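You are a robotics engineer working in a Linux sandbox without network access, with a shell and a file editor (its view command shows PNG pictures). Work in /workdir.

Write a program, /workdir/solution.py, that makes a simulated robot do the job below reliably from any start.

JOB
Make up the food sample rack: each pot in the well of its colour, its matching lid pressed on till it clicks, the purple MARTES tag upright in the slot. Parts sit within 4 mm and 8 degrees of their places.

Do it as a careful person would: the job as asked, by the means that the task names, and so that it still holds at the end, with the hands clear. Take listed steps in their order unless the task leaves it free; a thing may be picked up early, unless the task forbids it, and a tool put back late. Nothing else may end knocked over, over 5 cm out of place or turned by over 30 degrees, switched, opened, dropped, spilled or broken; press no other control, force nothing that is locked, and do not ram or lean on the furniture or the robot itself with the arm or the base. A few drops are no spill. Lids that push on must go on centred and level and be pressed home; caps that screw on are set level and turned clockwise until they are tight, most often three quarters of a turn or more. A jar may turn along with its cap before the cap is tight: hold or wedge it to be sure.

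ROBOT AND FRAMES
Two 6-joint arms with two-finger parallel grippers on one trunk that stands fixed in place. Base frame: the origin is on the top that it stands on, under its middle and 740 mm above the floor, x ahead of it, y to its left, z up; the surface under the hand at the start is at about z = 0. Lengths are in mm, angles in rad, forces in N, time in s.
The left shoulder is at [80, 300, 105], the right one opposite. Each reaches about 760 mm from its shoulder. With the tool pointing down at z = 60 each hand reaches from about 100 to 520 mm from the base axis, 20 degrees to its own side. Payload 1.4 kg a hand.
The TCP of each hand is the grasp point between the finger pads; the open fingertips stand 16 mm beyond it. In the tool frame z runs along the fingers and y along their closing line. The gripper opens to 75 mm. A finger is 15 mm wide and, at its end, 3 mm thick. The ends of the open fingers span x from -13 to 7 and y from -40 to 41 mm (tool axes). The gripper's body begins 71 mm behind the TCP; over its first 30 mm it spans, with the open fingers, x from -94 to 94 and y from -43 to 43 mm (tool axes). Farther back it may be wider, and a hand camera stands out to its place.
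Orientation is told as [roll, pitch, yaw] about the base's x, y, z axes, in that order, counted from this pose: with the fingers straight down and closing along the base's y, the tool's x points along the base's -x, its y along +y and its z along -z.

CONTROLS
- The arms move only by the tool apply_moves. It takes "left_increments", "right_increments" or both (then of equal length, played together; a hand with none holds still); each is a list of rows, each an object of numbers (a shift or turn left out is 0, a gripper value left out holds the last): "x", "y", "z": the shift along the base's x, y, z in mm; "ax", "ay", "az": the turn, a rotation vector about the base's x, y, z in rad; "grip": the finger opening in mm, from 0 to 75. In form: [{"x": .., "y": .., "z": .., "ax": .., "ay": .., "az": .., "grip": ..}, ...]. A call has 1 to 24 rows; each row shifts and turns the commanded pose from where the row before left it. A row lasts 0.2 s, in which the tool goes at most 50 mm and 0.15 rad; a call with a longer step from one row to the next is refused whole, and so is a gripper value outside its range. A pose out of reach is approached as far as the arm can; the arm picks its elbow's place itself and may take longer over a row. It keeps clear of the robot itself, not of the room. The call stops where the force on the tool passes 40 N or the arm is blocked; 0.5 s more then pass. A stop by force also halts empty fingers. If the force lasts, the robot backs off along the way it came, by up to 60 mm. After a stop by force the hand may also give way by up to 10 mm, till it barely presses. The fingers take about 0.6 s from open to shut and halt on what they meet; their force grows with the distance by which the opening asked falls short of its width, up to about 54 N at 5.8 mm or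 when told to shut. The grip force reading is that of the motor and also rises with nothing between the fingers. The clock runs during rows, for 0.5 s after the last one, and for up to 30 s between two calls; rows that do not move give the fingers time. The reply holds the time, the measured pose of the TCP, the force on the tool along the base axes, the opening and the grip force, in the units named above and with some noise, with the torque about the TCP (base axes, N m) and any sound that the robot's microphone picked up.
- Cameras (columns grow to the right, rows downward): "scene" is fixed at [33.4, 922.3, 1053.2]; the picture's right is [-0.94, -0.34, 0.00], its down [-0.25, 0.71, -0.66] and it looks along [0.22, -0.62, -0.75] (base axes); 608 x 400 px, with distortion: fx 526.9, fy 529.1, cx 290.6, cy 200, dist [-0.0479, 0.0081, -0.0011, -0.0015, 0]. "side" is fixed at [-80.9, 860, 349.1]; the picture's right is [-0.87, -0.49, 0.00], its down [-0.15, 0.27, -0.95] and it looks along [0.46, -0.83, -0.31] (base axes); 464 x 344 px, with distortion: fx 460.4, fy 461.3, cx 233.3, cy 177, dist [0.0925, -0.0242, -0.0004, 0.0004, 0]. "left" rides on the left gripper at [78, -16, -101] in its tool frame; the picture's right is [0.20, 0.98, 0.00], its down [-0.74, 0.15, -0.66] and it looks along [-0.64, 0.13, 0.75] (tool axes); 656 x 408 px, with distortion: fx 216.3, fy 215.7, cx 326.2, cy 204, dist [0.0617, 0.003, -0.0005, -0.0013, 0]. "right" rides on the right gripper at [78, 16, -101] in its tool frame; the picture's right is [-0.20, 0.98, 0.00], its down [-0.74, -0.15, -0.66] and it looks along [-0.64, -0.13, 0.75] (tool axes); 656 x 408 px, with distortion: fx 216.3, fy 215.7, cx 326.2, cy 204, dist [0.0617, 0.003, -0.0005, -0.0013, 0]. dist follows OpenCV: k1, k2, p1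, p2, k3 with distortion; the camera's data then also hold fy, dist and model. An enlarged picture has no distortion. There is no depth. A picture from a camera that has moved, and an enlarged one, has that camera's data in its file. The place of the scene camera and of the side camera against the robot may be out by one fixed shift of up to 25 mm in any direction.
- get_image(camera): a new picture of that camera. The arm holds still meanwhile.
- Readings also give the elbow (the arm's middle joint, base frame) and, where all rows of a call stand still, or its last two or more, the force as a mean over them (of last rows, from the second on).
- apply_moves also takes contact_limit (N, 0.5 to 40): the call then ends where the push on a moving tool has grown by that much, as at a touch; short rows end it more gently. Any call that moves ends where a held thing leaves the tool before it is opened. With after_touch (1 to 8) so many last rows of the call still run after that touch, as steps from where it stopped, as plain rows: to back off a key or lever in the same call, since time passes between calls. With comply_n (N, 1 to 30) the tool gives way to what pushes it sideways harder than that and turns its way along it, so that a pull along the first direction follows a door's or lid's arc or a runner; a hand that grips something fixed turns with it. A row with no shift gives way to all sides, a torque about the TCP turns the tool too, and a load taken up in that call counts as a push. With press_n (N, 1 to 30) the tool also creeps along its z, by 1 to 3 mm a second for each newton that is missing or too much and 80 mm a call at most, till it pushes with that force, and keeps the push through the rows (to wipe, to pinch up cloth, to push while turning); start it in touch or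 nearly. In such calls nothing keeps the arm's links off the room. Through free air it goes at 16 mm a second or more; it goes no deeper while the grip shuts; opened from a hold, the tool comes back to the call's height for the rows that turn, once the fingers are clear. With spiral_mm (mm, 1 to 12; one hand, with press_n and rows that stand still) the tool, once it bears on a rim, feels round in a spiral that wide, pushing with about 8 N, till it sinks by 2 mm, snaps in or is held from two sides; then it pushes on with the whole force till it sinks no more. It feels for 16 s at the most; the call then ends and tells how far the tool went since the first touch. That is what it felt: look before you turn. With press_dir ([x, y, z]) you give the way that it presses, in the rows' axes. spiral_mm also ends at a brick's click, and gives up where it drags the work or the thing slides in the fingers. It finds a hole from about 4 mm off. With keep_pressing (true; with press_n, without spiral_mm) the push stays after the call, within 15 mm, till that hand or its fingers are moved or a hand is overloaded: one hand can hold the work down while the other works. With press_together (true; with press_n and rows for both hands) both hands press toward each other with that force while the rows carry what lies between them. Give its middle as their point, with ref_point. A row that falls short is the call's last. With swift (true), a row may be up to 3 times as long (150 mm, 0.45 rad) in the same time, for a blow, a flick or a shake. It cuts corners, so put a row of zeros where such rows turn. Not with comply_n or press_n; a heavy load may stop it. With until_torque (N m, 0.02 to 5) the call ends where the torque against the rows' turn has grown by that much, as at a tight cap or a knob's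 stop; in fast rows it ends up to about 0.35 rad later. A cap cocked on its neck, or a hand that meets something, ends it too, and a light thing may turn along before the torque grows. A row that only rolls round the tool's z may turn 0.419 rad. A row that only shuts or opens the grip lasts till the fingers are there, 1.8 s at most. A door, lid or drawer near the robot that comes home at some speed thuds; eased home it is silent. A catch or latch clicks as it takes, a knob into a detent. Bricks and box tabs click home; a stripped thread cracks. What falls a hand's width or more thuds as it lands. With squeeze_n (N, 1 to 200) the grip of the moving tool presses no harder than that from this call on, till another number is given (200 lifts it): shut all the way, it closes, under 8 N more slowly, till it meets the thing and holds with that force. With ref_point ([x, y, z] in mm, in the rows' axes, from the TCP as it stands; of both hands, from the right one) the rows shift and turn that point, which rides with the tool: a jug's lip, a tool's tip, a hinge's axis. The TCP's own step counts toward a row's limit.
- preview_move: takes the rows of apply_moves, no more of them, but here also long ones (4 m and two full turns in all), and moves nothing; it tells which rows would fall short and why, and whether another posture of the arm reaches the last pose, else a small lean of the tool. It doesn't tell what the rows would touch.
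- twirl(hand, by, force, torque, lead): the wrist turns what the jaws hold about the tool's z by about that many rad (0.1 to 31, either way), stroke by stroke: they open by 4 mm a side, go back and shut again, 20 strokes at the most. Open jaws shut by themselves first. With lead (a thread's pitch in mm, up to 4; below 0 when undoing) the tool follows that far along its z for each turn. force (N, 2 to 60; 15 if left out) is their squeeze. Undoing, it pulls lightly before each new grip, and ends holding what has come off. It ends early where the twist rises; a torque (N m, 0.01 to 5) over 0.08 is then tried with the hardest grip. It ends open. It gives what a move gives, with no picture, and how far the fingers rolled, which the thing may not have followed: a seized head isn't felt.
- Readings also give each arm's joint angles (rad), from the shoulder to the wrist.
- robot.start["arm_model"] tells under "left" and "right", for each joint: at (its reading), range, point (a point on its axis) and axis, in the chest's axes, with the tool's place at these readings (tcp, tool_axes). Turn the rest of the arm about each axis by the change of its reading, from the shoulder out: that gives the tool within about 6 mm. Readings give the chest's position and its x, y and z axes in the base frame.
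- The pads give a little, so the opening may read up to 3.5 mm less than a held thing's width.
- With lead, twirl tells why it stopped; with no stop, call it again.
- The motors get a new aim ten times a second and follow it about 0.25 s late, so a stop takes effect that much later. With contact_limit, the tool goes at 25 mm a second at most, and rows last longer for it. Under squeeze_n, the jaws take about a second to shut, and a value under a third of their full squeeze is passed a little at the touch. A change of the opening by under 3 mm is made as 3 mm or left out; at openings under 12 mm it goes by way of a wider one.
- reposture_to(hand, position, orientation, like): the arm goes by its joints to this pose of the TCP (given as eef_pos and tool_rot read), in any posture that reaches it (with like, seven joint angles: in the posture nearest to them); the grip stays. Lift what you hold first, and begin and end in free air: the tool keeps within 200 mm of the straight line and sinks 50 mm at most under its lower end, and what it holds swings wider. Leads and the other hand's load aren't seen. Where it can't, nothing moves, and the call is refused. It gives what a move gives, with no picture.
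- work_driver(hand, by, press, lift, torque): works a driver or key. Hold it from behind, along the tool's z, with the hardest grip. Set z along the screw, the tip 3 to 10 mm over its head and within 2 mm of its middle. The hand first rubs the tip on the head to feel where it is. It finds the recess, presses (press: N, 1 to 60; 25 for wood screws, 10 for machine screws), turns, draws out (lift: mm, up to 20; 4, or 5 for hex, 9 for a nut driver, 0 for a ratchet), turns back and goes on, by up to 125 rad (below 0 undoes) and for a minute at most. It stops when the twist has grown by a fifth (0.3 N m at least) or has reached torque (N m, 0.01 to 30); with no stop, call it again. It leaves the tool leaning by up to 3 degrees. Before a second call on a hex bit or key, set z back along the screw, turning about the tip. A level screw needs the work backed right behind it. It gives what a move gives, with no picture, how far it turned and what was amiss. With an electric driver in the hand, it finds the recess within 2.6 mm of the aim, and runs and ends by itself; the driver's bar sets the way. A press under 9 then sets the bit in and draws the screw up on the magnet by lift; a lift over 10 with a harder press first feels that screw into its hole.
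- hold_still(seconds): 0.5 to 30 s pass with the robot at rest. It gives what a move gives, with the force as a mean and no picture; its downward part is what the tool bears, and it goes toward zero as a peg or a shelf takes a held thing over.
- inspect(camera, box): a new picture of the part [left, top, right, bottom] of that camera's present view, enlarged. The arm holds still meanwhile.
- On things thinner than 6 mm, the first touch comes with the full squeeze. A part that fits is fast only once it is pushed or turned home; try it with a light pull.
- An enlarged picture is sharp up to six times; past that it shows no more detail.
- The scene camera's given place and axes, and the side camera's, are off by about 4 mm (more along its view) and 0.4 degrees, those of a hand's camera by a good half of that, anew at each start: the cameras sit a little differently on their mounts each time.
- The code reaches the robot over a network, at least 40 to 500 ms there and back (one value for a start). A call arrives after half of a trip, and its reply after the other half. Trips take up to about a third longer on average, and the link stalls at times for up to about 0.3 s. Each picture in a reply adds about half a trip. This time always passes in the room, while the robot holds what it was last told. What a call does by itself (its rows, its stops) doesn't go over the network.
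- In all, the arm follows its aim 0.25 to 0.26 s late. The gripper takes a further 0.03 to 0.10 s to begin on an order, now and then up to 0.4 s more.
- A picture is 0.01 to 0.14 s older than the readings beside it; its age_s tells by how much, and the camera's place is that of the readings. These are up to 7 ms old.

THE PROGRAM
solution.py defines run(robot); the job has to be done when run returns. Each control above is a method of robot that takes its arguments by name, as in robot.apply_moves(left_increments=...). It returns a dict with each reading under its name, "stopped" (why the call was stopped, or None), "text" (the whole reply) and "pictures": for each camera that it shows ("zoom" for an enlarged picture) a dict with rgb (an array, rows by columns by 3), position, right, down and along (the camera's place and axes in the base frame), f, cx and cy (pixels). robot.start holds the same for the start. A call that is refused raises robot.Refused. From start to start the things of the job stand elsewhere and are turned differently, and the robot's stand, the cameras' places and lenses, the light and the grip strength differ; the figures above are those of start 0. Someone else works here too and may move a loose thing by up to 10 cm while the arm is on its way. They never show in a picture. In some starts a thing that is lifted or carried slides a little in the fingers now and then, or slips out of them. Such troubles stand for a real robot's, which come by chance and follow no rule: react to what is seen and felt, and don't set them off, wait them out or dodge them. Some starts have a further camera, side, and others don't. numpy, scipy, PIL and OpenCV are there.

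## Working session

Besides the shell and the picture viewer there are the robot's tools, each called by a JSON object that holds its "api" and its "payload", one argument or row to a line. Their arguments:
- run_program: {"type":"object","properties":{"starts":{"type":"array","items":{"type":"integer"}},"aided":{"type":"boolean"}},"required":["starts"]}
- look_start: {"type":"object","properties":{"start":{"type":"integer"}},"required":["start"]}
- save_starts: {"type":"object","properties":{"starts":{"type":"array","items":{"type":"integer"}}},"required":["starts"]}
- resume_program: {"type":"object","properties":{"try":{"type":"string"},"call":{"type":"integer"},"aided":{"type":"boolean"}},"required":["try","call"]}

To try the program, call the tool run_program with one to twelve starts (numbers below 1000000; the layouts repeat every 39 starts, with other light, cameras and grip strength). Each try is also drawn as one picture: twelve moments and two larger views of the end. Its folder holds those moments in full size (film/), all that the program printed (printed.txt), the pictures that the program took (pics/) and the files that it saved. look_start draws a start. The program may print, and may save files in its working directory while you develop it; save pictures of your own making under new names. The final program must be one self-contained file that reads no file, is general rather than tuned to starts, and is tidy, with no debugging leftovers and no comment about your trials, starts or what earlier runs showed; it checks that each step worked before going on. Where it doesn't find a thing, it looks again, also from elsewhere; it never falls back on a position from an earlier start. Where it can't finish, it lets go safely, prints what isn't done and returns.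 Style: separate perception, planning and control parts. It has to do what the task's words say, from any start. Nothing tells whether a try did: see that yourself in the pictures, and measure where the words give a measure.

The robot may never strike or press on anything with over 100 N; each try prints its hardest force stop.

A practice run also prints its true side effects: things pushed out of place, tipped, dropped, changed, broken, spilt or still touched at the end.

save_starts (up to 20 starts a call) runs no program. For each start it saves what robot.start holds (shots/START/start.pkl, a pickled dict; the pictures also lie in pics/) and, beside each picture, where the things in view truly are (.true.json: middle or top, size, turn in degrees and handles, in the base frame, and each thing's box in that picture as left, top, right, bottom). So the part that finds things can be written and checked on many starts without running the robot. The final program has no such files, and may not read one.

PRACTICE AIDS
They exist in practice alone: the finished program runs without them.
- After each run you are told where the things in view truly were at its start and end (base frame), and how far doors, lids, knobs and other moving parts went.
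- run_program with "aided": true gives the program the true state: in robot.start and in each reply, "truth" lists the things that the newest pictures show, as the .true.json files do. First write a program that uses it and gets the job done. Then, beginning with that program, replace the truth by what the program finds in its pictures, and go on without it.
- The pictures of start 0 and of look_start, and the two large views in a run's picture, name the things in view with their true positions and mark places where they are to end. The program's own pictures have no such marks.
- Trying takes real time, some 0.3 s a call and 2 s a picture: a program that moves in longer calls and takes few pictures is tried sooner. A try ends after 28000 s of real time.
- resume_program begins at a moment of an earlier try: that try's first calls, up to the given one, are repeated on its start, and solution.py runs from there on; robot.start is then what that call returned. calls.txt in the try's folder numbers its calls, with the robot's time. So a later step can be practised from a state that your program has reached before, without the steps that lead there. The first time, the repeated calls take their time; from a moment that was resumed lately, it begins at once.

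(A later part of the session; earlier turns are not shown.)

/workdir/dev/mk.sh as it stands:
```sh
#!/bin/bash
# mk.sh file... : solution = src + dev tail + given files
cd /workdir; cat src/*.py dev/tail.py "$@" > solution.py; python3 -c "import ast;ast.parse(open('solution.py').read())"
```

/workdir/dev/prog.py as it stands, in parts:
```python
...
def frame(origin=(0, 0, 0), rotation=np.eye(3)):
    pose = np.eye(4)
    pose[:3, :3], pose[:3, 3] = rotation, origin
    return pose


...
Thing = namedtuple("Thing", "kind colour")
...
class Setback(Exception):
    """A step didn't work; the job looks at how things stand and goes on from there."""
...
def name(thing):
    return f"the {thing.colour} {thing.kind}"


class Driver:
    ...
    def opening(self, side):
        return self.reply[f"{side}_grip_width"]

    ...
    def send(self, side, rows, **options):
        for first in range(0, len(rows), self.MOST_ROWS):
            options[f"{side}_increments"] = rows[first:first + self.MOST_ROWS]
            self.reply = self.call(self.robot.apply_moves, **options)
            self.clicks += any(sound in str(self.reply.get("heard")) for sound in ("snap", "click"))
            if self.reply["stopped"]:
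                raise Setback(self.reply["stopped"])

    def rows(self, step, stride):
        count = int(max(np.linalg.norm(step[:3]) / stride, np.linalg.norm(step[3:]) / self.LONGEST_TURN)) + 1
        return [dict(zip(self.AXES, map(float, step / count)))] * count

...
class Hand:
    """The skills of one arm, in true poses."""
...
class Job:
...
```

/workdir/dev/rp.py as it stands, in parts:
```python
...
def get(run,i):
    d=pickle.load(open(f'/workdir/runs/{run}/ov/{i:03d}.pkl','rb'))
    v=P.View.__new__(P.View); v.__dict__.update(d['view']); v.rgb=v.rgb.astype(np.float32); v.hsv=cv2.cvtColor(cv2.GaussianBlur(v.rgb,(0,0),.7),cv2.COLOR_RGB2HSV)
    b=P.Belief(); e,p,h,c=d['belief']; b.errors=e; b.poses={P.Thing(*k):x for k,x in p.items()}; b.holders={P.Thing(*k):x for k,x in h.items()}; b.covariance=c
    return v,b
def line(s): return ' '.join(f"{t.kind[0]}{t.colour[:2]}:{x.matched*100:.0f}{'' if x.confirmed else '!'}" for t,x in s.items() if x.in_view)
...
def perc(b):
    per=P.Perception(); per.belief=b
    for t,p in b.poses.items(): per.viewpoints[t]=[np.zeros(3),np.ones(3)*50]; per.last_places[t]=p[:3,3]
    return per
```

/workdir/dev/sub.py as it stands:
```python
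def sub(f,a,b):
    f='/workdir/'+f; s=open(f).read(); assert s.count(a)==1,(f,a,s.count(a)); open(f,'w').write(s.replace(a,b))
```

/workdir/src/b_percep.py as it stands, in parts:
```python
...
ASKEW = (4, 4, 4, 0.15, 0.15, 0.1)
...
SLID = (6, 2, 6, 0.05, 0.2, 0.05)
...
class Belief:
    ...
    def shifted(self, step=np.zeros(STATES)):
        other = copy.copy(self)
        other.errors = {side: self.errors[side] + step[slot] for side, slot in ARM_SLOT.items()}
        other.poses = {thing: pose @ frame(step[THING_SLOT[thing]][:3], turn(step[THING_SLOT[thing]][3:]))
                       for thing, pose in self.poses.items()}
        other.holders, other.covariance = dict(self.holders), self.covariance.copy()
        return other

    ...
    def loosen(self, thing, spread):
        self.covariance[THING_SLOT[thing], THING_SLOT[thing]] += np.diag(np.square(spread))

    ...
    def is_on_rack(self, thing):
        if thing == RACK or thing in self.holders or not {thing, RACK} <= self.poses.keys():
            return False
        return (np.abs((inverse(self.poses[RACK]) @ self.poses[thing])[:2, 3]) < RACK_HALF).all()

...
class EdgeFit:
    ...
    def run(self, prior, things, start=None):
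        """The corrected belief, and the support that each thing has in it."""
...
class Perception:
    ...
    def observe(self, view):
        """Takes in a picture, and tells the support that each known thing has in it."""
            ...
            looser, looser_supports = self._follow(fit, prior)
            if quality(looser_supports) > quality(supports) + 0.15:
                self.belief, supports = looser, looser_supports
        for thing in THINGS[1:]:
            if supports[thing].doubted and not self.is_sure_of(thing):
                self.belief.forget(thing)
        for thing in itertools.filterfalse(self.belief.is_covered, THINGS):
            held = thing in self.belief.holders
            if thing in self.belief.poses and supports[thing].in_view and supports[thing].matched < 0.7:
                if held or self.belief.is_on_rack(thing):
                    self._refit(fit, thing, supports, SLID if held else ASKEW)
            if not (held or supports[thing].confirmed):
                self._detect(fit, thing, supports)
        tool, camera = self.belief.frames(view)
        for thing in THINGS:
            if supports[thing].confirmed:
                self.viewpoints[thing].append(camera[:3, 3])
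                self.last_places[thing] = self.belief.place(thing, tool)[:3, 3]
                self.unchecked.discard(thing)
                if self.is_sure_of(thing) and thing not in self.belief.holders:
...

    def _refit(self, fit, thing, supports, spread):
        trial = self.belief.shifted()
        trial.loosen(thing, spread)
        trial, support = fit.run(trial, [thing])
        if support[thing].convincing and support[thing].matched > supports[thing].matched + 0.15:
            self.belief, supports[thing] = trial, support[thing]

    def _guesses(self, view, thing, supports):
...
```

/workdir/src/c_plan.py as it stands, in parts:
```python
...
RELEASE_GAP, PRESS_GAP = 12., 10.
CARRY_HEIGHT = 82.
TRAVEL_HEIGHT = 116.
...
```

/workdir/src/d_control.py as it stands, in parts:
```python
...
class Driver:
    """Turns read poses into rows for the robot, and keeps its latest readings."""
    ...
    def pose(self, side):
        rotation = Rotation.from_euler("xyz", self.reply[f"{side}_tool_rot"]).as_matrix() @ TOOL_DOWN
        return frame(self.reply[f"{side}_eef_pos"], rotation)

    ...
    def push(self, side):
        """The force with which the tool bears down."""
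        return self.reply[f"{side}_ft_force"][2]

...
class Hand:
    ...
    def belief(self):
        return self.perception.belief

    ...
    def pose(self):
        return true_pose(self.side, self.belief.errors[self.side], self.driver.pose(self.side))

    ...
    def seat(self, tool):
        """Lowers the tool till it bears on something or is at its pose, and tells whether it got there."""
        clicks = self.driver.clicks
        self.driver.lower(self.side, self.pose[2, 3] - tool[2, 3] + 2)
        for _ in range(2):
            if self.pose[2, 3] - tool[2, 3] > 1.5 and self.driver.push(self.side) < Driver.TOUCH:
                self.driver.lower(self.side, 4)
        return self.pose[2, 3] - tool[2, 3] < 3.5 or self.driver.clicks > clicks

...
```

```bash
cd /workdir/runs; grep -n -B16 -A12 "red pot has slipped" 021_start117/log.txt | cut -c1-200 | sed -E 's/ play.*//'; echo; grep -n -B9 -A9 "tilt 8" 021_start119/log.txt | cut -c1-200| sed -E 's/ play.*//'
```

```text
111-    TRUTH meat sample [359.0, 120.0, 62.0] yaw 134.0 tilt 0
112-  #94 t151 l n8 d[  0.1  -2.5 -48.4]   -> [356.7 119.   82.6] F[-0.3  0.4 -1. ] w48.1 g26.5  
113-  #95 t153 l n6 d[-0.6  0.8 -1.1]   -> [356.4 119.6  81.7] F[0.  0.1 0. ] w48.1 g25.9  
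114- v35 l rwh:100 pbl:68 pre:89 pgr:88 lor:100 lbl:100 lre:100 tpi:97 tte:86  HELD [ 3.   0.3 48.8] [ 0.1 -0.2]
115-    TRUTH meat sample [359.0, 121.0, 37.0] yaw 136.0 tilt 0
116-  #97 t156 l n9 d[  0.    0.  -25.1]   -> [357.2 119.1  71.1] F[ 2.2 -1.1  7.9] w47.8 g30.5  
117-  #98 t157 l n3 d[ 0.  0. -4.]   -> [357.3 119.3  70.8] F[ 0.7 -0.2 10.5] w47.8 g30.1  
118-    TRUTH meat sample [359.0, 121.0, 42.0] yaw 136.0 tilt 0
119-  #99 t159 l n4 d[ 0.  0. 20.]   -> [357.4 119.3  76.2] F[-3.2  2.4 -1.3] w47.8 g30.3  
120-  #100 preview []
121-    TRUTH meat sample [355.0, 123.0, 91.0] yaw 137.0 tilt 3
122-  #101 t161 l n4 d[-0.9  1.7 56.1]   -> [354.8 122.2 125.9] F[-0.7  1.1 -1.9] w47.8 g30.0  
123- v36 l rwh:97 pbl:73 pre:15! pgr:86 lor:98 lbl:100 lre:100 lgr:100 tpi:83  HELD [ 3.   0.3 48.8] [1. 1.]
124-    TRUTH meat sample [356.0, 123.0, 93.0] yaw 137.0 tilt 3
125-  #103 t163 l n1 d[0 0 0]   -> [355.5 120.9 127.3] F[-6.2  3.7 -3.3] w47.8 g30.5  
126- v37 l rwh:99 pbl:71 pre:17! pgr:83 lor:100 lbl:100 lre:100 lgr:100 tpi:82  HELD [ 3.1  0.3 48.8] [0.9 0.8]
127:Setback: the red pot has slipped.
128-  #105 preview []
129-    TRUTH meat sample [403.0, 292.0, 96.0] yaw 166.0 tilt 2
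130-  #106 t166 l n9 d[ 46.7 169.3   3.1]   -> [402.8 292.  129.4] F[ 1.5  0.4 -0.4] w47.8 g30.7  
131- v38 l rwh:100 pre:17! tpi:98 tte:96  HELD [ 3.1  0.3 48.8] [0.1 0.1]
132-  #108 t168 l n1 d[0 0 0]   -> [402.8 292.  129.4] F[ 2.3 -0.8 -1.1] w47.8 g30.2  
133- v39 l rwh:100 pre:71 tpi:96 tte:92  HELD [ 6.8 -0.6 62.6] [-1.   0.7]
134-  #110 preview []
135-    TRUTH meat sample [404.0, 291.0, 112.0] yaw 166.0 tilt 1
136-  #111 t170 l n3 d[ 0.9 -2.1 15.4]   -> [403.2 289.4 144.9] F[-0.2  1.  -1.6] w47.8 g30.2  
137- v40 l rwh:100 pre:91 tpi:100 tte:94  HELD [ 7.4 -0.4 62.3] [0.1 0.6]
138-    TRUTH meat sample [403.0, 289.0, 39.0] yaw 165.0 tilt 1
139-  #113 t173 l n10 d[  0.2  -0.2 -74.8]   -> [402.6 289.4  71.9] F[-3.   0.  -1.4] w47.8 g30.7  

250-    TRUTH sample lid [388.0, 95.0, 78.0] yaw 75.0 tilt 0
251-  #205 t311 r n6 d[ 0.2 -1.   1.3]   -> [388.2  82.4  87.8] F[-3.  -3.3 -1.8] w54.8 g34.9  
252-    TRUTH sample lid [389.0, 96.0, 83.0] yaw 75.0 tilt 0
253-  #206 t313 r n6 d[-0.3  0.7  0.2]   -> [387.5  83.9  93. ] F[-0.3  0.6  0.1] w54.8 g34.5  
254-  #207 t315 r n6 d[ 0.4 -0.8 -5. ]   -> [387.2  82.4  85.2] F[ 0.1  0.1 -0.3] w54.8 g35.1  
255-  #208 t317 r n6 d[0.7 0.7 2.8]   -> [388.5  82.7  88.3] F[ 0.8 -0.3 -0.8] w54.8 g35.4  
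256- v61 r rwh:94 por:95 pbl:77 pre:86 pgr:77 pye:82 lor:100 lbl:88 tpi:100 tte:96  HELD [ 3.6  0.  20. ] [-0. -0.]
257-    TRUTH sample lid [389.0, 96.0, 70.0] yaw 75.0 tilt 3
258-  #210 t319 r n6 d[  0.    0.  -16.2]   -> [388.6  84.2  79.6] F[2.3 2.6 3.5] w54.8 g34.9  
259:    TRUTH sample lid [389.0, 97.0, 67.0] yaw 76.0 tilt 8
260-  #211 t321 r n3 d[ 0.  0. -4.]   -> [389.1  84.5  77.3] F[0.5 0.5 3.8] w54.8 g35.2  
261-  #212 t322 r n3 d[ 0.  0. -4.]   -> [389.3  84.3  76.1] F[1.7 1.2 4.7] w54.8 g35.4  
262-    TRUTH sample lid [389.0, 95.0, 63.0] yaw 75.0 tilt 0
263-  #213 t323 r n2 d[0 0 0] [67.8]  -> [388.   83.   65.4] F[-0.3 -0.7  0.1] w67.8 g0.0  
264-  #214 t324 r n3 d[ 0.2 -0.3 36. ]   -> [388.5  83.9  99.9] F[-5.8 -6.5 -3.1] w67.8 g0.1  
265-  #215 t326 r n2 d[0 0 0] [75.0]  -> [388.8  83.  100.5] F[-0.8 -1.8 -0.2] w74.8 g0.1  
266- v62 r rwh:97 por:94 pbl:78 pre:86 pgr:78 pye:91 lor:100 lbl:94 tpi:100 tte:96 
267-rel goal [0.3 0.7 0.5] 0.3
268-===== the blue lid
```

```bash
cd /workdir/runs; grep -n -B9 -A22 "69.0\] yaw -111.0 tilt 8" 021_start148/log.txt | cut -c1-200| sed -E 's/ play.*//'
```

```text
355-    TRUTH sample lid [267.0, -254.0, 76.0] yaw -112.0 tilt 1
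356-  #287 t477 r n6 d[  0.5  -0.4 -11.3]   -> [ 262.7 -256.4   80.6] F[-0.2  0.5  0.1] w54.9 g30.0  
357-    TRUTH sample lid [269.0, -253.0, 78.0] yaw -112.0 tilt 0
358-  #288 t479 r n6 d[2.3 0.8 1.2]   -> [ 265.6 -255.1   82. ] F[0.1 0.6 0. ] w54.9 g30.0  
359-    TRUTH sample lid [269.0, -253.0, 76.0] yaw -112.0 tilt 0
360-  #289 t481 r n6 d[-0.6 -0.5 -0.2]   -> [ 264.9 -256.1   80.8] F[-1.   0.8 -0.4] w54.9 g29.7  
361- v76 r rwh:95 pgr:76 pye:82 lor:90 lbl:91 lre:84 lgr:91 lye:98 tpi:93 tte:94  HELD [ 4.5 -0.3 17.3] [-0.1 -0.3]
362-    TRUTH sample lid [270.0, -254.0, 70.0] yaw -112.0 tilt 2
363-  #291 t483 r n6 d[  0.    0.  -14.6]   -> [ 266.9 -256.1   74. ] F[-1.6  0.1  7.9] w54.9 g30.0  
364:    TRUTH sample lid [271.0, -254.0, 69.0] yaw -111.0 tilt 8
365-  #292 t485 r n3 d[ 0.  0. -4.]   -> [ 267.5 -256.2   72.5] F[-1.9 -0.2  8.9] w54.9 g30.0  
366-    TRUTH sample lid [270.0, -254.0, 78.0] yaw -111.0 tilt 8
367-  #293 t486 r n4 d[ 0.  0. 20.]   -> [ 266.2 -256.4   82.4] F[-1.1 -1.3 -0.8] w54.9 g30.0  
368-  #294 preview []
369-    TRUTH sample lid [268.0, -253.0, 91.0] yaw -111.0 tilt 9
370-  #295 t488 r n3 d[-0.8  1.  13.8]   -> [ 264.6 -255.1   95.4] F[-0.1  1.5 -1. ] w54.9 g30.4  
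371- v77 r rwh:87 pgr:76 pye:87 lor:100 lbl:88 lre:100 lgr:76 lye:98 tpi:94 tte:94  HELD [ 5.6  0.1 15.3] [0.1 8.2]
372-  #297 preview []
373-    TRUTH sample lid [269.0, -254.0, 90.0] yaw -52.0 tilt 2
374-  #298 t492 r n13 d[ 5.1 -1.2  1.8]   -> [ 270.1 -255.6   97.1] F[ 0.  -0.2 -0.4] w54.9 g30.1  
375- v78 r rwh:94 por:79 pbl:24! pgr:79 lor:91 lbl:100 lgr:74 lye:89 tpu:91  HELD [ 5.8  0.1 15.5] [-1.2  0.8]
376-    TRUTH sample lid [269.0, -255.0, 79.0] yaw -51.0 tilt 0
377-  #300 t494 r n6 d[ -0.5  -0.1 -12.8]   -> [ 269.4 -255.9   86. ] F[0.1 0.2 0. ] w54.9 g29.9  
378- v79 r rwh:95 por:83 pbl:80 pgr:71 lor:94 lbl:93 lgr:72 lye:89 tpu:75  HELD [ 5.8  0.1 15.5] [ 0.1 -0.3]
379-    TRUTH sample lid [269.0, -255.0, 63.0] yaw -51.0 tilt 0
380-  #302 t497 r n6 d[  0.    0.  -17.5]   -> [ 269.9 -256.1   70.8] F[ 0.3 -0.1  2.1] w54.9 g30.3  
381-  #303 t498 r n2 d[0 0 0] [67.9]  -> [ 269.8 -255.2   69.3] F[ 0.  -1.1 -0.1] w67.9 g0.0  
382-  #304 t500 r n3 d[ 0.5  0.1 36. ]   -> [ 269.  -254.9  102.2] F[-0.1 -0.3 -1.3] w67.9 g0.0  
383-  #305 t501 r n2 d[0 0 0] [75.0]  -> [ 269.  -254.7  102.1] F[-1.3 -0.6 -0.6] w74.9 g0.1  
384- v80 r rwh:91 por:83 pbl:57 pre:88 pgr:79 pye:81 lor:91 lbl:96 lre:100 lgr:88 lye:88 tpu:94 tte:94 
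385-rel goal [ 0.9 -0.1  0.9] 0.7
386-===== the green lid
```

```bash
cd /workdir/dev; python3 - <<'E'
from sub import sub
sub('src/b_percep.py','''    def _refit(self, fit, thing, supports, spread):
        trial = self.belief.shifted()
        trial.loosen(thing, spread)
        trial, support = fit.run(trial, [thing])
        if support[thing].convincing and support[thing].matched > supports[thing].matched + 0.15:
            self.belief, supports[thing] = trial, support[thing]
''','''    def _refit(self, fit, thing, supports):
        """Tries whether a held thing has slid in the fingers, or one on the rack stands askew."""
        before, held = self.belief, thing in self.belief.holders
        for drop in (0, 10, 20) if held and thing.kind != "lid" else (0,):
            trial = before.shifted()
            trial.poses[thing] = before.poses[thing] @ frame(-drop * Z)
            trial.loosen(thing, SLID if held else ASKEW)
            trial, support = fit.run(trial, [thing])
            if support[thing].convincing and support[thing].matched > supports[thing].matched + 0.15:
                self.belief, supports[thing] = trial, support[thing]
''')
sub('src/b_percep.py','''            if thing in self.belief.poses and supports[thing].in_view and supports[thing].matched < 0.7:
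                if held or self.belief.is_on_rack(thing):
                    self._refit(fit, thing, supports, SLID if held else ASKEW)
''','''            if (held or self.belief.is_on_rack(thing)) and supports[thing].in_view and supports[thing].matched < 0.7:
                self._refit(fit, thing, supports)
''')
sub('src/d_control.py','''            if self.pose[2, 3] - tool[2, 3] > 1.5 and self.driver.push(self.side) < Driver.TOUCH:''','''            if 1.5 < self.pose[2, 3] - tool[2, 3] < 5.5 and self.driver.push(self.side) < Driver.TOUCH:''')
sub('src/c_plan.py','CARRY_HEIGHT = 82.','CARRY_HEIGHT = 88.')
E
python3 - <<'E'
from rp import *
for i in (36,37,38):
    v,b=get('021_start117',i); per=perc(b); s=per.observe(v); print(line(s),per.belief.poses[P.Thing('pot','red')][:3,3])
E
python3 t11.py 021 | head -3; (python3 t2.py 'range(0,20)' > /tmp/a.txt & python3 t2.py 'range(20,39)' > /tmp/b.txt; wait); cat /tmp/a.txt /tmp/b.txt | sed -E 's#/-?[0-9]+/-?[0-9]+##g' | grep "NONE\|43\|>"
```

```text
rwh:97 pbl:73 pre:72 pgr:86 lor:98 lbl:100 lre:100 lgr:100 tpi:80 [ 6.2 -0.7 62.9]
rwh:99 pbl:71 pre:89 pgr:83 lor:100 lbl:100 lre:100 lgr:100 tpi:82 [ 7.6 -0.1 62.2]
rwh:100 pre:90 tpi:98 tte:96 [ 7.5 -0.3 62.2]
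pot 61 mean [356.7  13.8   0.    0.    0.    0.4  -0.1   2.1   1.2] sd [79.6  8.   0.   0.   0.   0.5  0.4  1.7  1.5]
tag 12 mean [375.6  19.5   0.    0.    0.    0.4   0.1   1.7   1.5] sd [49.   6.   0.   0.   0.   0.4  0.8  0.4  1.4]
lid 62 mean [363.6  14.3  -0.2   0.1  41.1   0.4  -0.    1.8   1.6] sd [98.6  8.2  0.6  0.5  1.1  0.5  0.3  1.5  1.4]
```

```bash
cd /workdir/dev; cat > drop.py <<'E'

# ---- dev only: let each part fall once while it is carried
_DROP=('pot','lid'); _dropped=set(); _rng=np.random.default_rng()
_carry=Hand.carry
def _c(self,part,spot):
    if part.kind in _DROP and part not in _dropped:
        _dropped.add(part); send=self.driver.send
        def s(side,rows,**o):
            self.driver.send=send; k=min(int(_rng.integers(4,9)),len(rows)-2); rows=[dict(r) for r in rows[:k+2]]
            rows[k]['grip']=self.driver.opening(side)+9; send(side,rows); print('DROPPED',name(part),'row',k); raise Setback('dropped for a test')
        self.driver.send=s
    return _carry(self,part,spot)
Hand.carry=_c
Job.ROUNDS=1
_loc=Job.locate
def _l(self,thing):
    full=self.planner.lookouts_for; self.planner.lookouts_for=lambda *a:full(*a)[:4]
    try: return _loc(self,thing)
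    finally: self.planner.lookouts_for=full
Job.locate=_l
E
./mk.sh dev/drop.py
```

```text
(no output)
```

{"api": "run_program", "payload": {
  "starts": [121,122,123,124,125,126],
  "aided": true
}}

```text
start 121: the program ran to its end; ended at 664 s after 473 calls; force stops 0; side effects: none; picture: runs/022_start121/film.png
truly, at the start (base frame, mm): sample rack middle [292.0, 12.0, 22.0], turned 175.0 degrees; lentil sample middle [466.0, 433.0, 29.0], turned -73.0 degrees; fish sample middle [245.0, 311.0, 29.0], turned -17.0 degrees; meat sample middle [416.0, 256.0, 29.0], turned -82.0 degrees; spinach sample middle [437.0, 343.0, 29.0], turned -102.0 degrees; custard sample middle [229.0, 221.0, 29.0], turned 115.0 degrees; tuesday tag middle [500.0, -38.0, 32.0], turned -102.0 degrees; sample lid middle [254.0, -191.0, 7.0], turned 42.0 degrees; sample lid middle [488.0, -142.0, 7.0], turned 4.0 degrees; sample lid middle [450.0, -372.0, 7.0], turned 66.0 degrees; sample lid middle [546.0, -262.0, 7.0], turned -102.0 degrees; sample lid middle [290.0, -314.0, 7.0], turned 58.0 degrees; monday tag middle [534.0, 129.0, 32.0], turned -102.0 degrees; thursday tag middle [517.0, 45.0, 32.0], turned -102.0 degrees; tag holder middle [517.0, 45.0, 12.0], turned -102.0 degrees; pot box middle [730.0, -480.0, 65.0], turned -98.0 degrees
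truly, at the end (base frame, mm): sample rack middle [292.0, 12.0, 22.0], turned 175.0 degrees; lentil sample middle [485.0, 351.0, 29.0], turned -85.0 degrees; fish sample middle [287.0, -27.0, 37.0], turned -62.0 degrees; meat sample middle [208.0, -19.0, 37.0], turned -152.0 degrees; spinach sample middle [375.0, 45.0, 37.0], turned -146.0 degrees; custard sample middle [295.0, 53.0, 37.0], turned 171.0 degrees; tuesday tag middle [216.0, 59.0, 52.0], turned -5.0 degrees; sample lid middle [254.0, -191.0, 7.0], turned 42.0 degrees; sample lid middle [287.0, -27.0, 62.0], turned 35.0 degrees; sample lid middle [208.0, -19.0, 62.0], turned 153.0 degrees; sample lid middle [375.0, 45.0, 62.0], turned -48.0 degrees; sample lid middle [295.0, 53.0, 62.0], turned 134.0 degrees

start 122: the program ran to its end; ended at 832 s after 475 calls; force stops 0; side effects: none; picture: runs/022_start122/film.png
truly, at the start (base frame, mm): sample rack middle [232.0, -30.0, 22.0], turned 5.0 degrees; lentil sample middle [311.0, 248.0, 29.0], turned -76.0 degrees; fish sample middle [387.0, 325.0, 29.0], turned -173.0 degrees; meat sample middle [222.0, 289.0, 29.0], turned 114.0 degrees; spinach sample middle [180.0, 182.0, 29.0], turned -65.0 degrees; custard sample middle [285.0, 111.0, 29.0], turned 74.0 degrees; tuesday tag middle [440.0, -49.0, 32.0], turned -94.0 degrees; sample lid middle [278.0, -236.0, 7.0], turned -21.0 degrees; sample lid middle [467.0, -377.0, 7.0], turned -88.0 degrees; sample lid middle [246.0, -372.0, 7.0], turned 155.0 degrees; sample lid middle [447.0, -188.0, 7.0], turned 164.0 degrees; sample lid middle [347.0, -420.0, 7.0], turned -77.0 degrees; monday tag middle [450.0, 121.0, 32.0], turned -94.0 degrees; thursday tag middle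 [445.0, 36.0, 32.0], turned -94.0 degrees; tag holder middle [445.0, 36.0, 12.0], turned -94.0 degrees; leaflet middle [650.0, -130.0, 133.0], turned -95.0 degrees
truly, at the end (base frame, mm): sample rack middle [232.0, -30.0, 22.0], turned 5.0 degrees; lentil sample middle [148.0, 4.0, 37.0], turned -138.0 degrees; fish sample middle [229.0, 9.0, 37.0], turned 137.0 degrees; meat sample middle [223.0, 282.0, 29.0], turned 107.0 degrees; spinach sample middle [156.0, -77.0, 37.0], turned -98.0 degrees; custard sample middle [235.0, -70.0, 37.0], turned 65.0 degrees; tuesday tag middle [315.0, -64.0, 52.0], turned 5.0 degrees; sample lid middle [148.0, 4.0, 62.0], turned 39.0 degrees; sample lid middle [229.0, 9.0, 62.0], turned -18.0 degrees; sample lid middle [246.0, -372.0, 7.0], turned 155.0 degrees; sample lid middle [358.0, -106.0, 22.0], turned -176.0 degrees; sample lid middle [235.0, -70.0, 62.0], turned 20.0 degrees

start 123: the program ran to its end; ended at 802 s after 589 calls; force stops 0; side effects: none; picture: runs/022_start123/film.png
truly, at the start (base frame, mm): sample rack middle [199.0, -6.0, 22.0], turned 61.0 degrees; lentil sample middle [343.0, 234.0, 29.0], turned -179.0 degrees; fish sample middle [244.0, 305.0, 29.0], turned 3.0 degrees; meat sample middle [385.0, -131.0, 29.0], turned -126.0 degrees; spinach sample middle [390.0, 36.0, 29.0], turned -30.0 degrees; custard sample middle [494.0, 104.0, 29.0], turned -101.0 degrees; tuesday tag middle [498.0, -222.0, 32.0], turned -105.0 degrees; sample lid middle [231.0, -274.0, 7.0], turned 67.0 degrees; sample lid middle [470.0, -405.0, 7.0], turned 167.0 degrees; sample lid middle [209.0, -426.0, 7.0], turned 72.0 degrees; sample lid middle [480.0, -321.0, 7.0],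 turned 164.0 degrees; sample lid middle [360.0, -331.0, 7.0], turned -34.0 degrees; thursday tag middle [520.0, -140.0, 32.0], turned -105.0 degrees; tag holder middle [520.0, -140.0, 12.0], turned -105.0 degrees; monday tag middle [543.0, -58.0, 32.0], turned -105.0 degrees; steel pan middle [730.0, 480.0, 33.0], turned -87.0 degrees
truly, at the end (base frame, mm): sample rack middle [199.0, -6.0, 22.0], turned 61.0 degrees; lentil sample middle [125.0, -57.0, 37.0], turned 111.0 degrees; fish sample middle [163.0, 14.0, 37.0], turned -87.0 degrees; meat sample middle [203.0, 83.0, 37.0], turned -86.0 degrees; spinach sample middle [195.0, -95.0, 37.0], turned -57.0 degrees; custard sample middle [233.0, -25.0, 37.0], turned -152.0 degrees; tuesday tag middle [273.0, 44.0, 52.0], turned -119.0 degrees; sample lid middle [125.0, -57.0, 62.0], turned 152.0 degrees; sample lid middle [475.0, -363.0, 15.0], turned 175.0 degrees; sample lid middle [203.0, 83.0, 63.0], turned 178.0 degrees; sample lid middle [479.0, -321.0, 7.0], turned 164.0 degrees; sample lid middle [233.0, -25.0, 63.0], turned 30.0 degrees

start 124: the program ran to its end; ended at 683 s after 489 calls; force stops 0; side effects: none; picture: runs/022_start124/film.png
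truly, at the start (base frame, mm): sample rack middle [281.0, -55.0, 22.0], turned 147.0 degrees; lentil sample middle [454.0, 294.0, 29.0], turned 104.0 degrees; fish sample middle [258.0, 178.0, 29.0], turned 57.0 degrees; meat sample middle [402.0, 203.0, 29.0], turned 44.0 degrees; spinach sample middle [600.0, 209.0, 29.0], turned 23.0 degrees; custard sample middle [504.0, 158.0, 29.0], turned -68.0 degrees; tuesday tag middle [517.0, -126.0, 32.0], turned -90.0 degrees; sample lid middle [166.0, -279.0, 7.0], turned 159.0 degrees; sample lid middle [263.0, -291.0, 7.0], turned -84.0 degrees; sample lid middle [472.0, -251.0, 7.0], turned 54.0 degrees; sample lid middle [411.0, -357.0, 7.0], turned 165.0 degrees; sample lid middle [298.0, -402.0, 7.0], turned -61.0 degrees; monday tag middle [518.0, 44.0, 32.0], turned -90.0 degrees; thursday tag middle [518.0, -41.0, 32.0], turned -90.0 degrees; tag holder middle [518.0, -41.0, 12.0], turned -90.0 degrees; leaflet middle [683.0, -126.0, 133.0], turned -83.0 degrees
truly, at the end (base frame, mm): sample rack middle [281.0, -55.0, 22.0], turned 147.0 degrees; lentil sample middle [327.0, -133.0, 37.0], turned 26.0 degrees; fish sample middle [259.0, -89.0, 37.0], turned 26.0 degrees; meat sample middle [192.0, -45.0, 37.0], turned -11.0 degrees; spinach sample middle [369.0, -65.0, 37.0], turned 22.0 degrees; custard sample middle [302.0, -22.0, 37.0], turned -84.0 degrees; tuesday tag middle [236.0, 22.0, 52.0], turned -33.0 degrees; sample lid middle [181.0, -271.0, 7.0], turned 164.0 degrees; sample lid middle [259.0, -89.0, 62.0], turned -37.0 degrees; sample lid middle [192.0, -45.0, 62.0], turned 97.0 degrees; sample lid middle [369.0, -65.0, 62.0], turned -131.0 degrees; sample lid middle [302.0, -22.0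, 62.0], turned 17.0 degrees

start 125: the program ran to its end; ended at 781 s after 487 calls; force stops 0; side effects: none; picture: runs/022_start125/film.png
truly, at the start (base frame, mm): sample rack middle [277.0, -34.0, 22.0], turned -179.0 degrees; lentil sample middle [239.0, 445.0, 29.0], turned -78.0 degrees; fish sample middle [249.0, 329.0, 29.0], turned 74.0 degrees; meat sample middle [464.0, 300.0, 29.0], turned 30.0 degrees; spinach sample middle [410.0, 502.0, 29.0], turned -176.0 degrees; custard sample middle [267.0, 114.0, 29.0], turned 145.0 degrees; tuesday tag middle [501.0, -3.0, 32.0], turned -81.0 degrees; sample lid middle [356.0, 151.0, 7.0], turned 125.0 degrees; sample lid middle [508.0, -268.0, 7.0], turned 147.0 degrees; sample lid middle [347.0, -313.0, 7.0], turned -135.0 degrees; sample lid middle [465.0, -123.0, 7.0], turned -34.0 degrees; sample lid middle [303.0, -192.0, 7.0], turned 123.0 degrees; monday tag middle [474.0, 165.0, 32.0], turned -81.0 degrees; thursday tag middle [487.0, 81.0, 32.0], turned -81.0 degrees; tag holder middle [487.0, 81.0, 12.0], turned -81.0 degrees; leaflet middle [657.0, 50.0, 133.0], turned -87.0 degrees
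truly, at the end (base frame, mm): sample rack middle [277.0, -34.0, 22.0], turned -179.0 degrees; lentil sample middle [358.0, -73.0, 37.0], turned 163.0 degrees; fish sample middle [277.0, -73.0, 37.0], turned 8.0 degrees; meat sample middle [197.0, -76.0, 37.0], turned -38.0 degrees; spinach sample middle [355.0, 8.0, 37.0], turned 95.0 degrees; custard sample middle [276.0, 5.0, 37.0], turned 149.0 degrees; tuesday tag middle [197.0, 4.0, 52.0], turned 1.0 degrees; sample lid middle [358.0, -73.0, 62.0], turned 145.0 degrees; sample lid middle [277.0, -73.0, 62.0], turned -171.0 degrees; sample lid middle [197.0, -76.0, 62.0], turned -58.0 degrees; sample lid middle [412.0, -37.0, 25.0], turned -29.0 degrees; sample lid middle [316.0, -125.0, 26.0], turned 156.0 degrees

start 126: the program ran to its end; ended at 614 s after 375 calls; force stops 0; side effects: none; picture: runs/022_start126/film.png
truly, at the start (base frame, mm): sample rack middle [298.0, -27.0, 22.0], turned -103.0 degrees; lentil sample middle [506.0, 493.0, 29.0], turned 19.0 degrees; fish sample middle [300.0, 476.0, 29.0], turned -129.0 degrees; meat sample middle [357.0, 178.0, 29.0], turned 92.0 degrees; spinach sample middle [161.0, 182.0, 29.0], turned -101.0 degrees; custard sample middle [430.0, 341.0, 29.0], turned -134.0 degrees; tuesday tag middle [442.0, -50.0, 32.0], turned -91.0 degrees; sample lid middle [145.0, -225.0, 7.0], turned -11.0 degrees; sample lid middle [322.0, -408.0, 7.0], turned -153.0 degrees; sample lid middle [304.0, -292.0, 7.0], turned 92.0 degrees; sample lid middle [526.0, -133.0, 7.0], turned -88.0 degrees; sample lid middle [466.0, -236.0, 7.0], turned 128.0 degrees; monday tag middle [444.0, 120.0, 32.0], turned -91.0 degrees; thursday tag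 middle [443.0, 35.0, 32.0], turned -91.0 degrees; tag holder middle [443.0, 35.0, 12.0], turned -91.0 degrees; pot box middle [730.0, -480.0, 65.0], turned -98.0 degrees
truly, at the end (base frame, mm): sample rack middle [298.0, -27.0, 22.0], turned -103.0 degrees; lentil sample middle [475.0, 433.0, 29.0], turned 2.0 degrees; fish sample middle [338.0, -36.0, 37.0], turned 144.0 degrees; meat sample middle [318.0, -114.0, 37.0], turned 60.0 degrees; spinach sample middle [163.0, 180.0, 29.0], turned -102.0 degrees; custard sample middle [258.0, -17.0, 37.0], turned 159.0 degrees; tuesday tag middle [240.0, -96.0, 52.0], turned -103.0 degrees; sample lid middle [145.0, -225.0, 7.0], turned -11.0 degrees; sample lid middle [338.0, -36.0, 62.0], turned -72.0 degrees; sample lid middle [318.0, -114.0, 62.0], turned 126.0 degrees; sample lid middle [526.0, -133.0, 7.0], turned -88.0 degrees; sample lid middle [258.0, -17.0, 62.0], turned 174.0 degrees
```

```bash
cd /workdir; cat > dev/drops.sh <<'E'
#!/bin/bash
for d in $(ls -d /workdir/runs/$1_start* | sort -V); do echo "--- $(basename $d)"; awk '/^DROPPED/{printf "%s%s %s r%s:", nl,$3,$4,$6; nl="\n"; n=0; on=1; next} on&&/TRUTH/&&n<1{n++; printf " [%s %s %s %s %s tilt %s]",$2,$3,$4,$5,$6,$NF} /^Setback|^Put off/&&!/for a test/{printf " | %s",substr($0,10,45)} /^Not done|made up|Error/{print "\n"$0}' $d/log.txt | sed -E 's/\.0//g' | cut -c1-260; done
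E
chmod +x dev/drops.sh; dev/drops.sh 022
```

```text
--- 022_start121
orange pot r7: | the orange pot can't be found. [fish sample [241, 325, 29] tilt 0] | stopped in row 6 (left hand): the held thing 
red pot r7: [meat sample [208, -19, 116] tilt 0]
green pot r6: [spinach sample [375, 43, 114] tilt 0]
yellow pot r8: [custard sample [294, 52, 116] tilt 0] | the orange pot isn't in its well.
blue lid r4: [sample lid [287, -28, 94] tilt 0]
red lid r8: [sample lid [209, -20, 93] tilt 0]
green lid r8: [sample lid [447, -112, 7] tilt 0] | the green lid has been moved.
yellow lid r5: [sample lid [295, 53, 97] tilt 0]
Not done: the orange pot, the orange lid.
--- 022_start122
orange pot r4: [lentil sample [148, 4, 115] tilt 1]
blue pot r4: [fish sample [488, 337, 29] tilt 0] | the blue pot has been moved.
red pot r5: | the red pot can't be found. [spinach sample [183, 178, 29] tilt 0]
green pot r4: [spinach sample [155, -76, 118] tilt 0]
yellow pot r4: [custard sample [233, -70, 115] tilt 0]
orange lid r4: [sample lid [150, 4, 92] tilt 1]
blue lid r6: [sample lid [228, 11, 94] tilt 0] | the red pot isn't in its well.
green lid r8: | the green lid can't be found. [sample lid [383, -419, 7] tilt 0]
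yellow lid r5: [sample lid [237, -71, 95] tilt 0]
Not done: the red pot, the red lid, the green lid.
--- 022_start123
orange pot r5: [lentil sample [421, 220, 29] tilt 0] | the orange pot has been moved.
blue pot r8: [fish sample [161, 15, 115] tilt 0]
red pot r6: [meat sample [206, 84, 119] tilt 0]
green pot r4: [spinach sample [195, -94, 118] tilt 0]
yellow pot r4: [custard sample [233, -23, 110] tilt 1]
orange lid r4: [sample lid [127, -57, 94] tilt 0]
blue lid r5: | the blue lid can't be found. [sample lid [251, -401, 7] tilt 0]
red lid r7: [sample lid [309, -34, 96] tilt 0] | the hand has come down on something. | the hand has come down on something. | the hand has come down on something. | the hand has come down on something. | the hand has come down on something. | the hand has com
yellow lid r5: [sample lid [231, -24, 95] tilt 0]
Not done: the blue lid, the green lid.
--- 022_start124
orange pot r7: [lentil sample [325, -130, 114] tilt 1]
blue pot r7: [fish sample [257, -91, 115] tilt 0]
red pot r4: [meat sample [190, -46, 115] tilt 0]
green pot r8: [spinach sample [368, -62, 110] tilt 1]
yellow pot r5: [custard sample [302, -21, 114] tilt 1]
orange lid r5: | the orange lid can't be found. [sample lid [278, -251, 7] tilt 0]
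blue lid r6: [sample lid [259, -89, 95] tilt 0]
red lid r7: [sample lid [193, -46, 93] tilt 0]
green lid r7: [sample lid [369, -65, 95] tilt 0]
yellow lid r6: [sample lid [302, -22, 96] tilt 0]
Not done: the orange lid.
--- 022_start125
 | the orange pot isn't where it was.orange pot r8: [lentil sample [412, 123, 115] tilt 1]
blue pot r5: [fish sample [277, -73, 115] tilt 0]
red pot r4: [meat sample [198, -75, 114] tilt 1]
green pot r5: [spinach sample [355, 7, 114] tilt 0]
yellow pot r4: [custard sample [273, 7, 115] tilt 0]
orange lid r7: [sample lid [373, 85, 7] tilt 0]
blue lid r5: [sample lid [277, -72, 91] tilt 0]
red lid r6: [sample lid [199, -75, 93] tilt 0]
green lid r8: | the green lid can't be found. [sample lid [316, -125, 26] tilt 52]
yellow lid r8: | the yellow lid can't be found. [tuesday tag [200, 3, 116] tilt 0]
Not done: the green lid, the yellow lid.
--- 022_start126
orange pot r6: | the orange pot can't be found. [fish sample [281, 463, 29] tilt 0]
blue pot r4: [fish sample [388, 60, 115] tilt 1]
red pot r6: [meat sample [350, 150, 29] tilt 0]
green pot r4: | the green pot can't be found. [custard sample [419, 293, 29] tilt 0]
yellow pot r6: [custard sample [259, -17, 113] tilt 0] | the orange pot isn't in its well.
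blue lid r8: [sample lid [338, -37, 96] tilt 0]
red lid r6: [sample lid [319, -115, 96] tilt 0] | the green pot isn't in its well.
yellow lid r4: [sample lid [257, -20, 94] tilt 0]
Not done: the orange pot, the green pot, the orange lid, the green lid.
```

```bash
cd /workdir/runs; for a in "121 orange.pot" "122 red.pot" "126 orange.pot" "126 green.pot" "124 orange.lid"; do set -- $a; echo "--- $a"; grep -A22 "^DROPPED the $2" 022_start$1/log.txt | grep " v[0-9]\|TRUTH\|Put off" | sed -E 's/ play.*//' | cut -c1-150; done
```

```text
--- 121 orange.pot
 v19 l pgr:60 tpi:100 tte:100 
 v20 l rwh:100 pbl:66 pre:74 pgr:79 tte:94 
 v21 l por:87 pbl:79 pre:88 pgr:85 
 v22 l rwh:100 por:53! pbl:42! pre:41! pgr:58 pye:75 
 v23 l rwh:100 por:80 pre:83 pgr:87 lre:100 tpu:88 tpi:100 tte:96 
Put off: the orange pot can't be found.
 v24 l rwh:98 por:72 pbl:77 pre:82 pgr:77 pye:85 tpu:100 tpi:100 
--- 122 red.pot
 v48 l rwh:100 pye:88 lgr:100 tpu:92 tpi:81 
 v49 l pye:97 tpi:97 tte:64 
 v50 l rwh:96 pbl:74 pye:87 lor:100 lgr:100 tpu:82 tpi:96 tte:71 
 v51 l  
 v52 l  
Put off: the red pot can't be found.
 v53 l rwh:83 por:80 pre:82 pgr:81 pye:77 tpi:100 
 v54 l rwh:81 por:70 pre:85 pgr:83 pye:91 
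--- 126 orange.pot
 v19 l  
 v20 l por:79 pbl:68 pye:91 
 v21 l rwh:100 por:49! pbl:38! pre:70 pgr:79 pye:82 tte:81 
 v22 l rwh:100 pre:78 pye:85 
 v23 l por:87 pbl:82 pye:96 
Put off: the orange pot can't be found.
 v24 l por:89 pbl:79 pye:97 
--- 126 green.pot
 v52 l rwh:96 por:89 pbl:88 pye:94 lor:98 lre:96 lgr:93 tpu:94 tpi:88 tte:90 
 v53 l rwh:97 pbl:80 pre:83 pye:87 lor:100 
 v54 l rwh:98 por:65 pbl:79 pre:81 pye:91 lgr:100 lye:96 tpu:95 tpi:81 tte:95 
 v55 l rwh:88 pbl:81 pre:70 lor:100 lre:100 lgr:97 lye:96 tpu:85 tpi:75 tte:88 
 v56 l rwh:98 por:83 pye:88 tpu:94 tpi:83 
Put off: the green pot can't be found.
 v57 l por:81 pye:87 
 v58 l por:72 pye:89 
--- 124 orange.lid
 v80 r rwh:90 por:85 pbl:86 pgr:80 pye:85 lor:98 lbl:92 lgr:100 lye:95 tpi:93 
 v81 r rwh:93 pbl:74 pre:74 pgr:88 pye:81 lor:82 lbl:97 lre:100 
 v82 r lbl:71 lre:95 lgr:96 lye:98 
 v83 r rwh:94 por:78 pgr:82 lbl:97 lre:100 lgr:100 lye:98 tte:95 
 v84 r rwh:93 por:83 pbl:92 pgr:82 pye:84 lbl:93 lre:100 lgr:100 tpu:96 tpi:96 tte:97 
Put off: the orange lid can't be found.
 v85 r rwh:94 por:79 pbl:86 pgr:79 lor:100 lbl:96 lre:100 lgr:100 lye:96 tpi:74 tte:100 
 v86 r rwh:93 por:81 pgr:64 lor:100 lbl:98 lre:100 lgr:100 lye:100 tte:100 
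```

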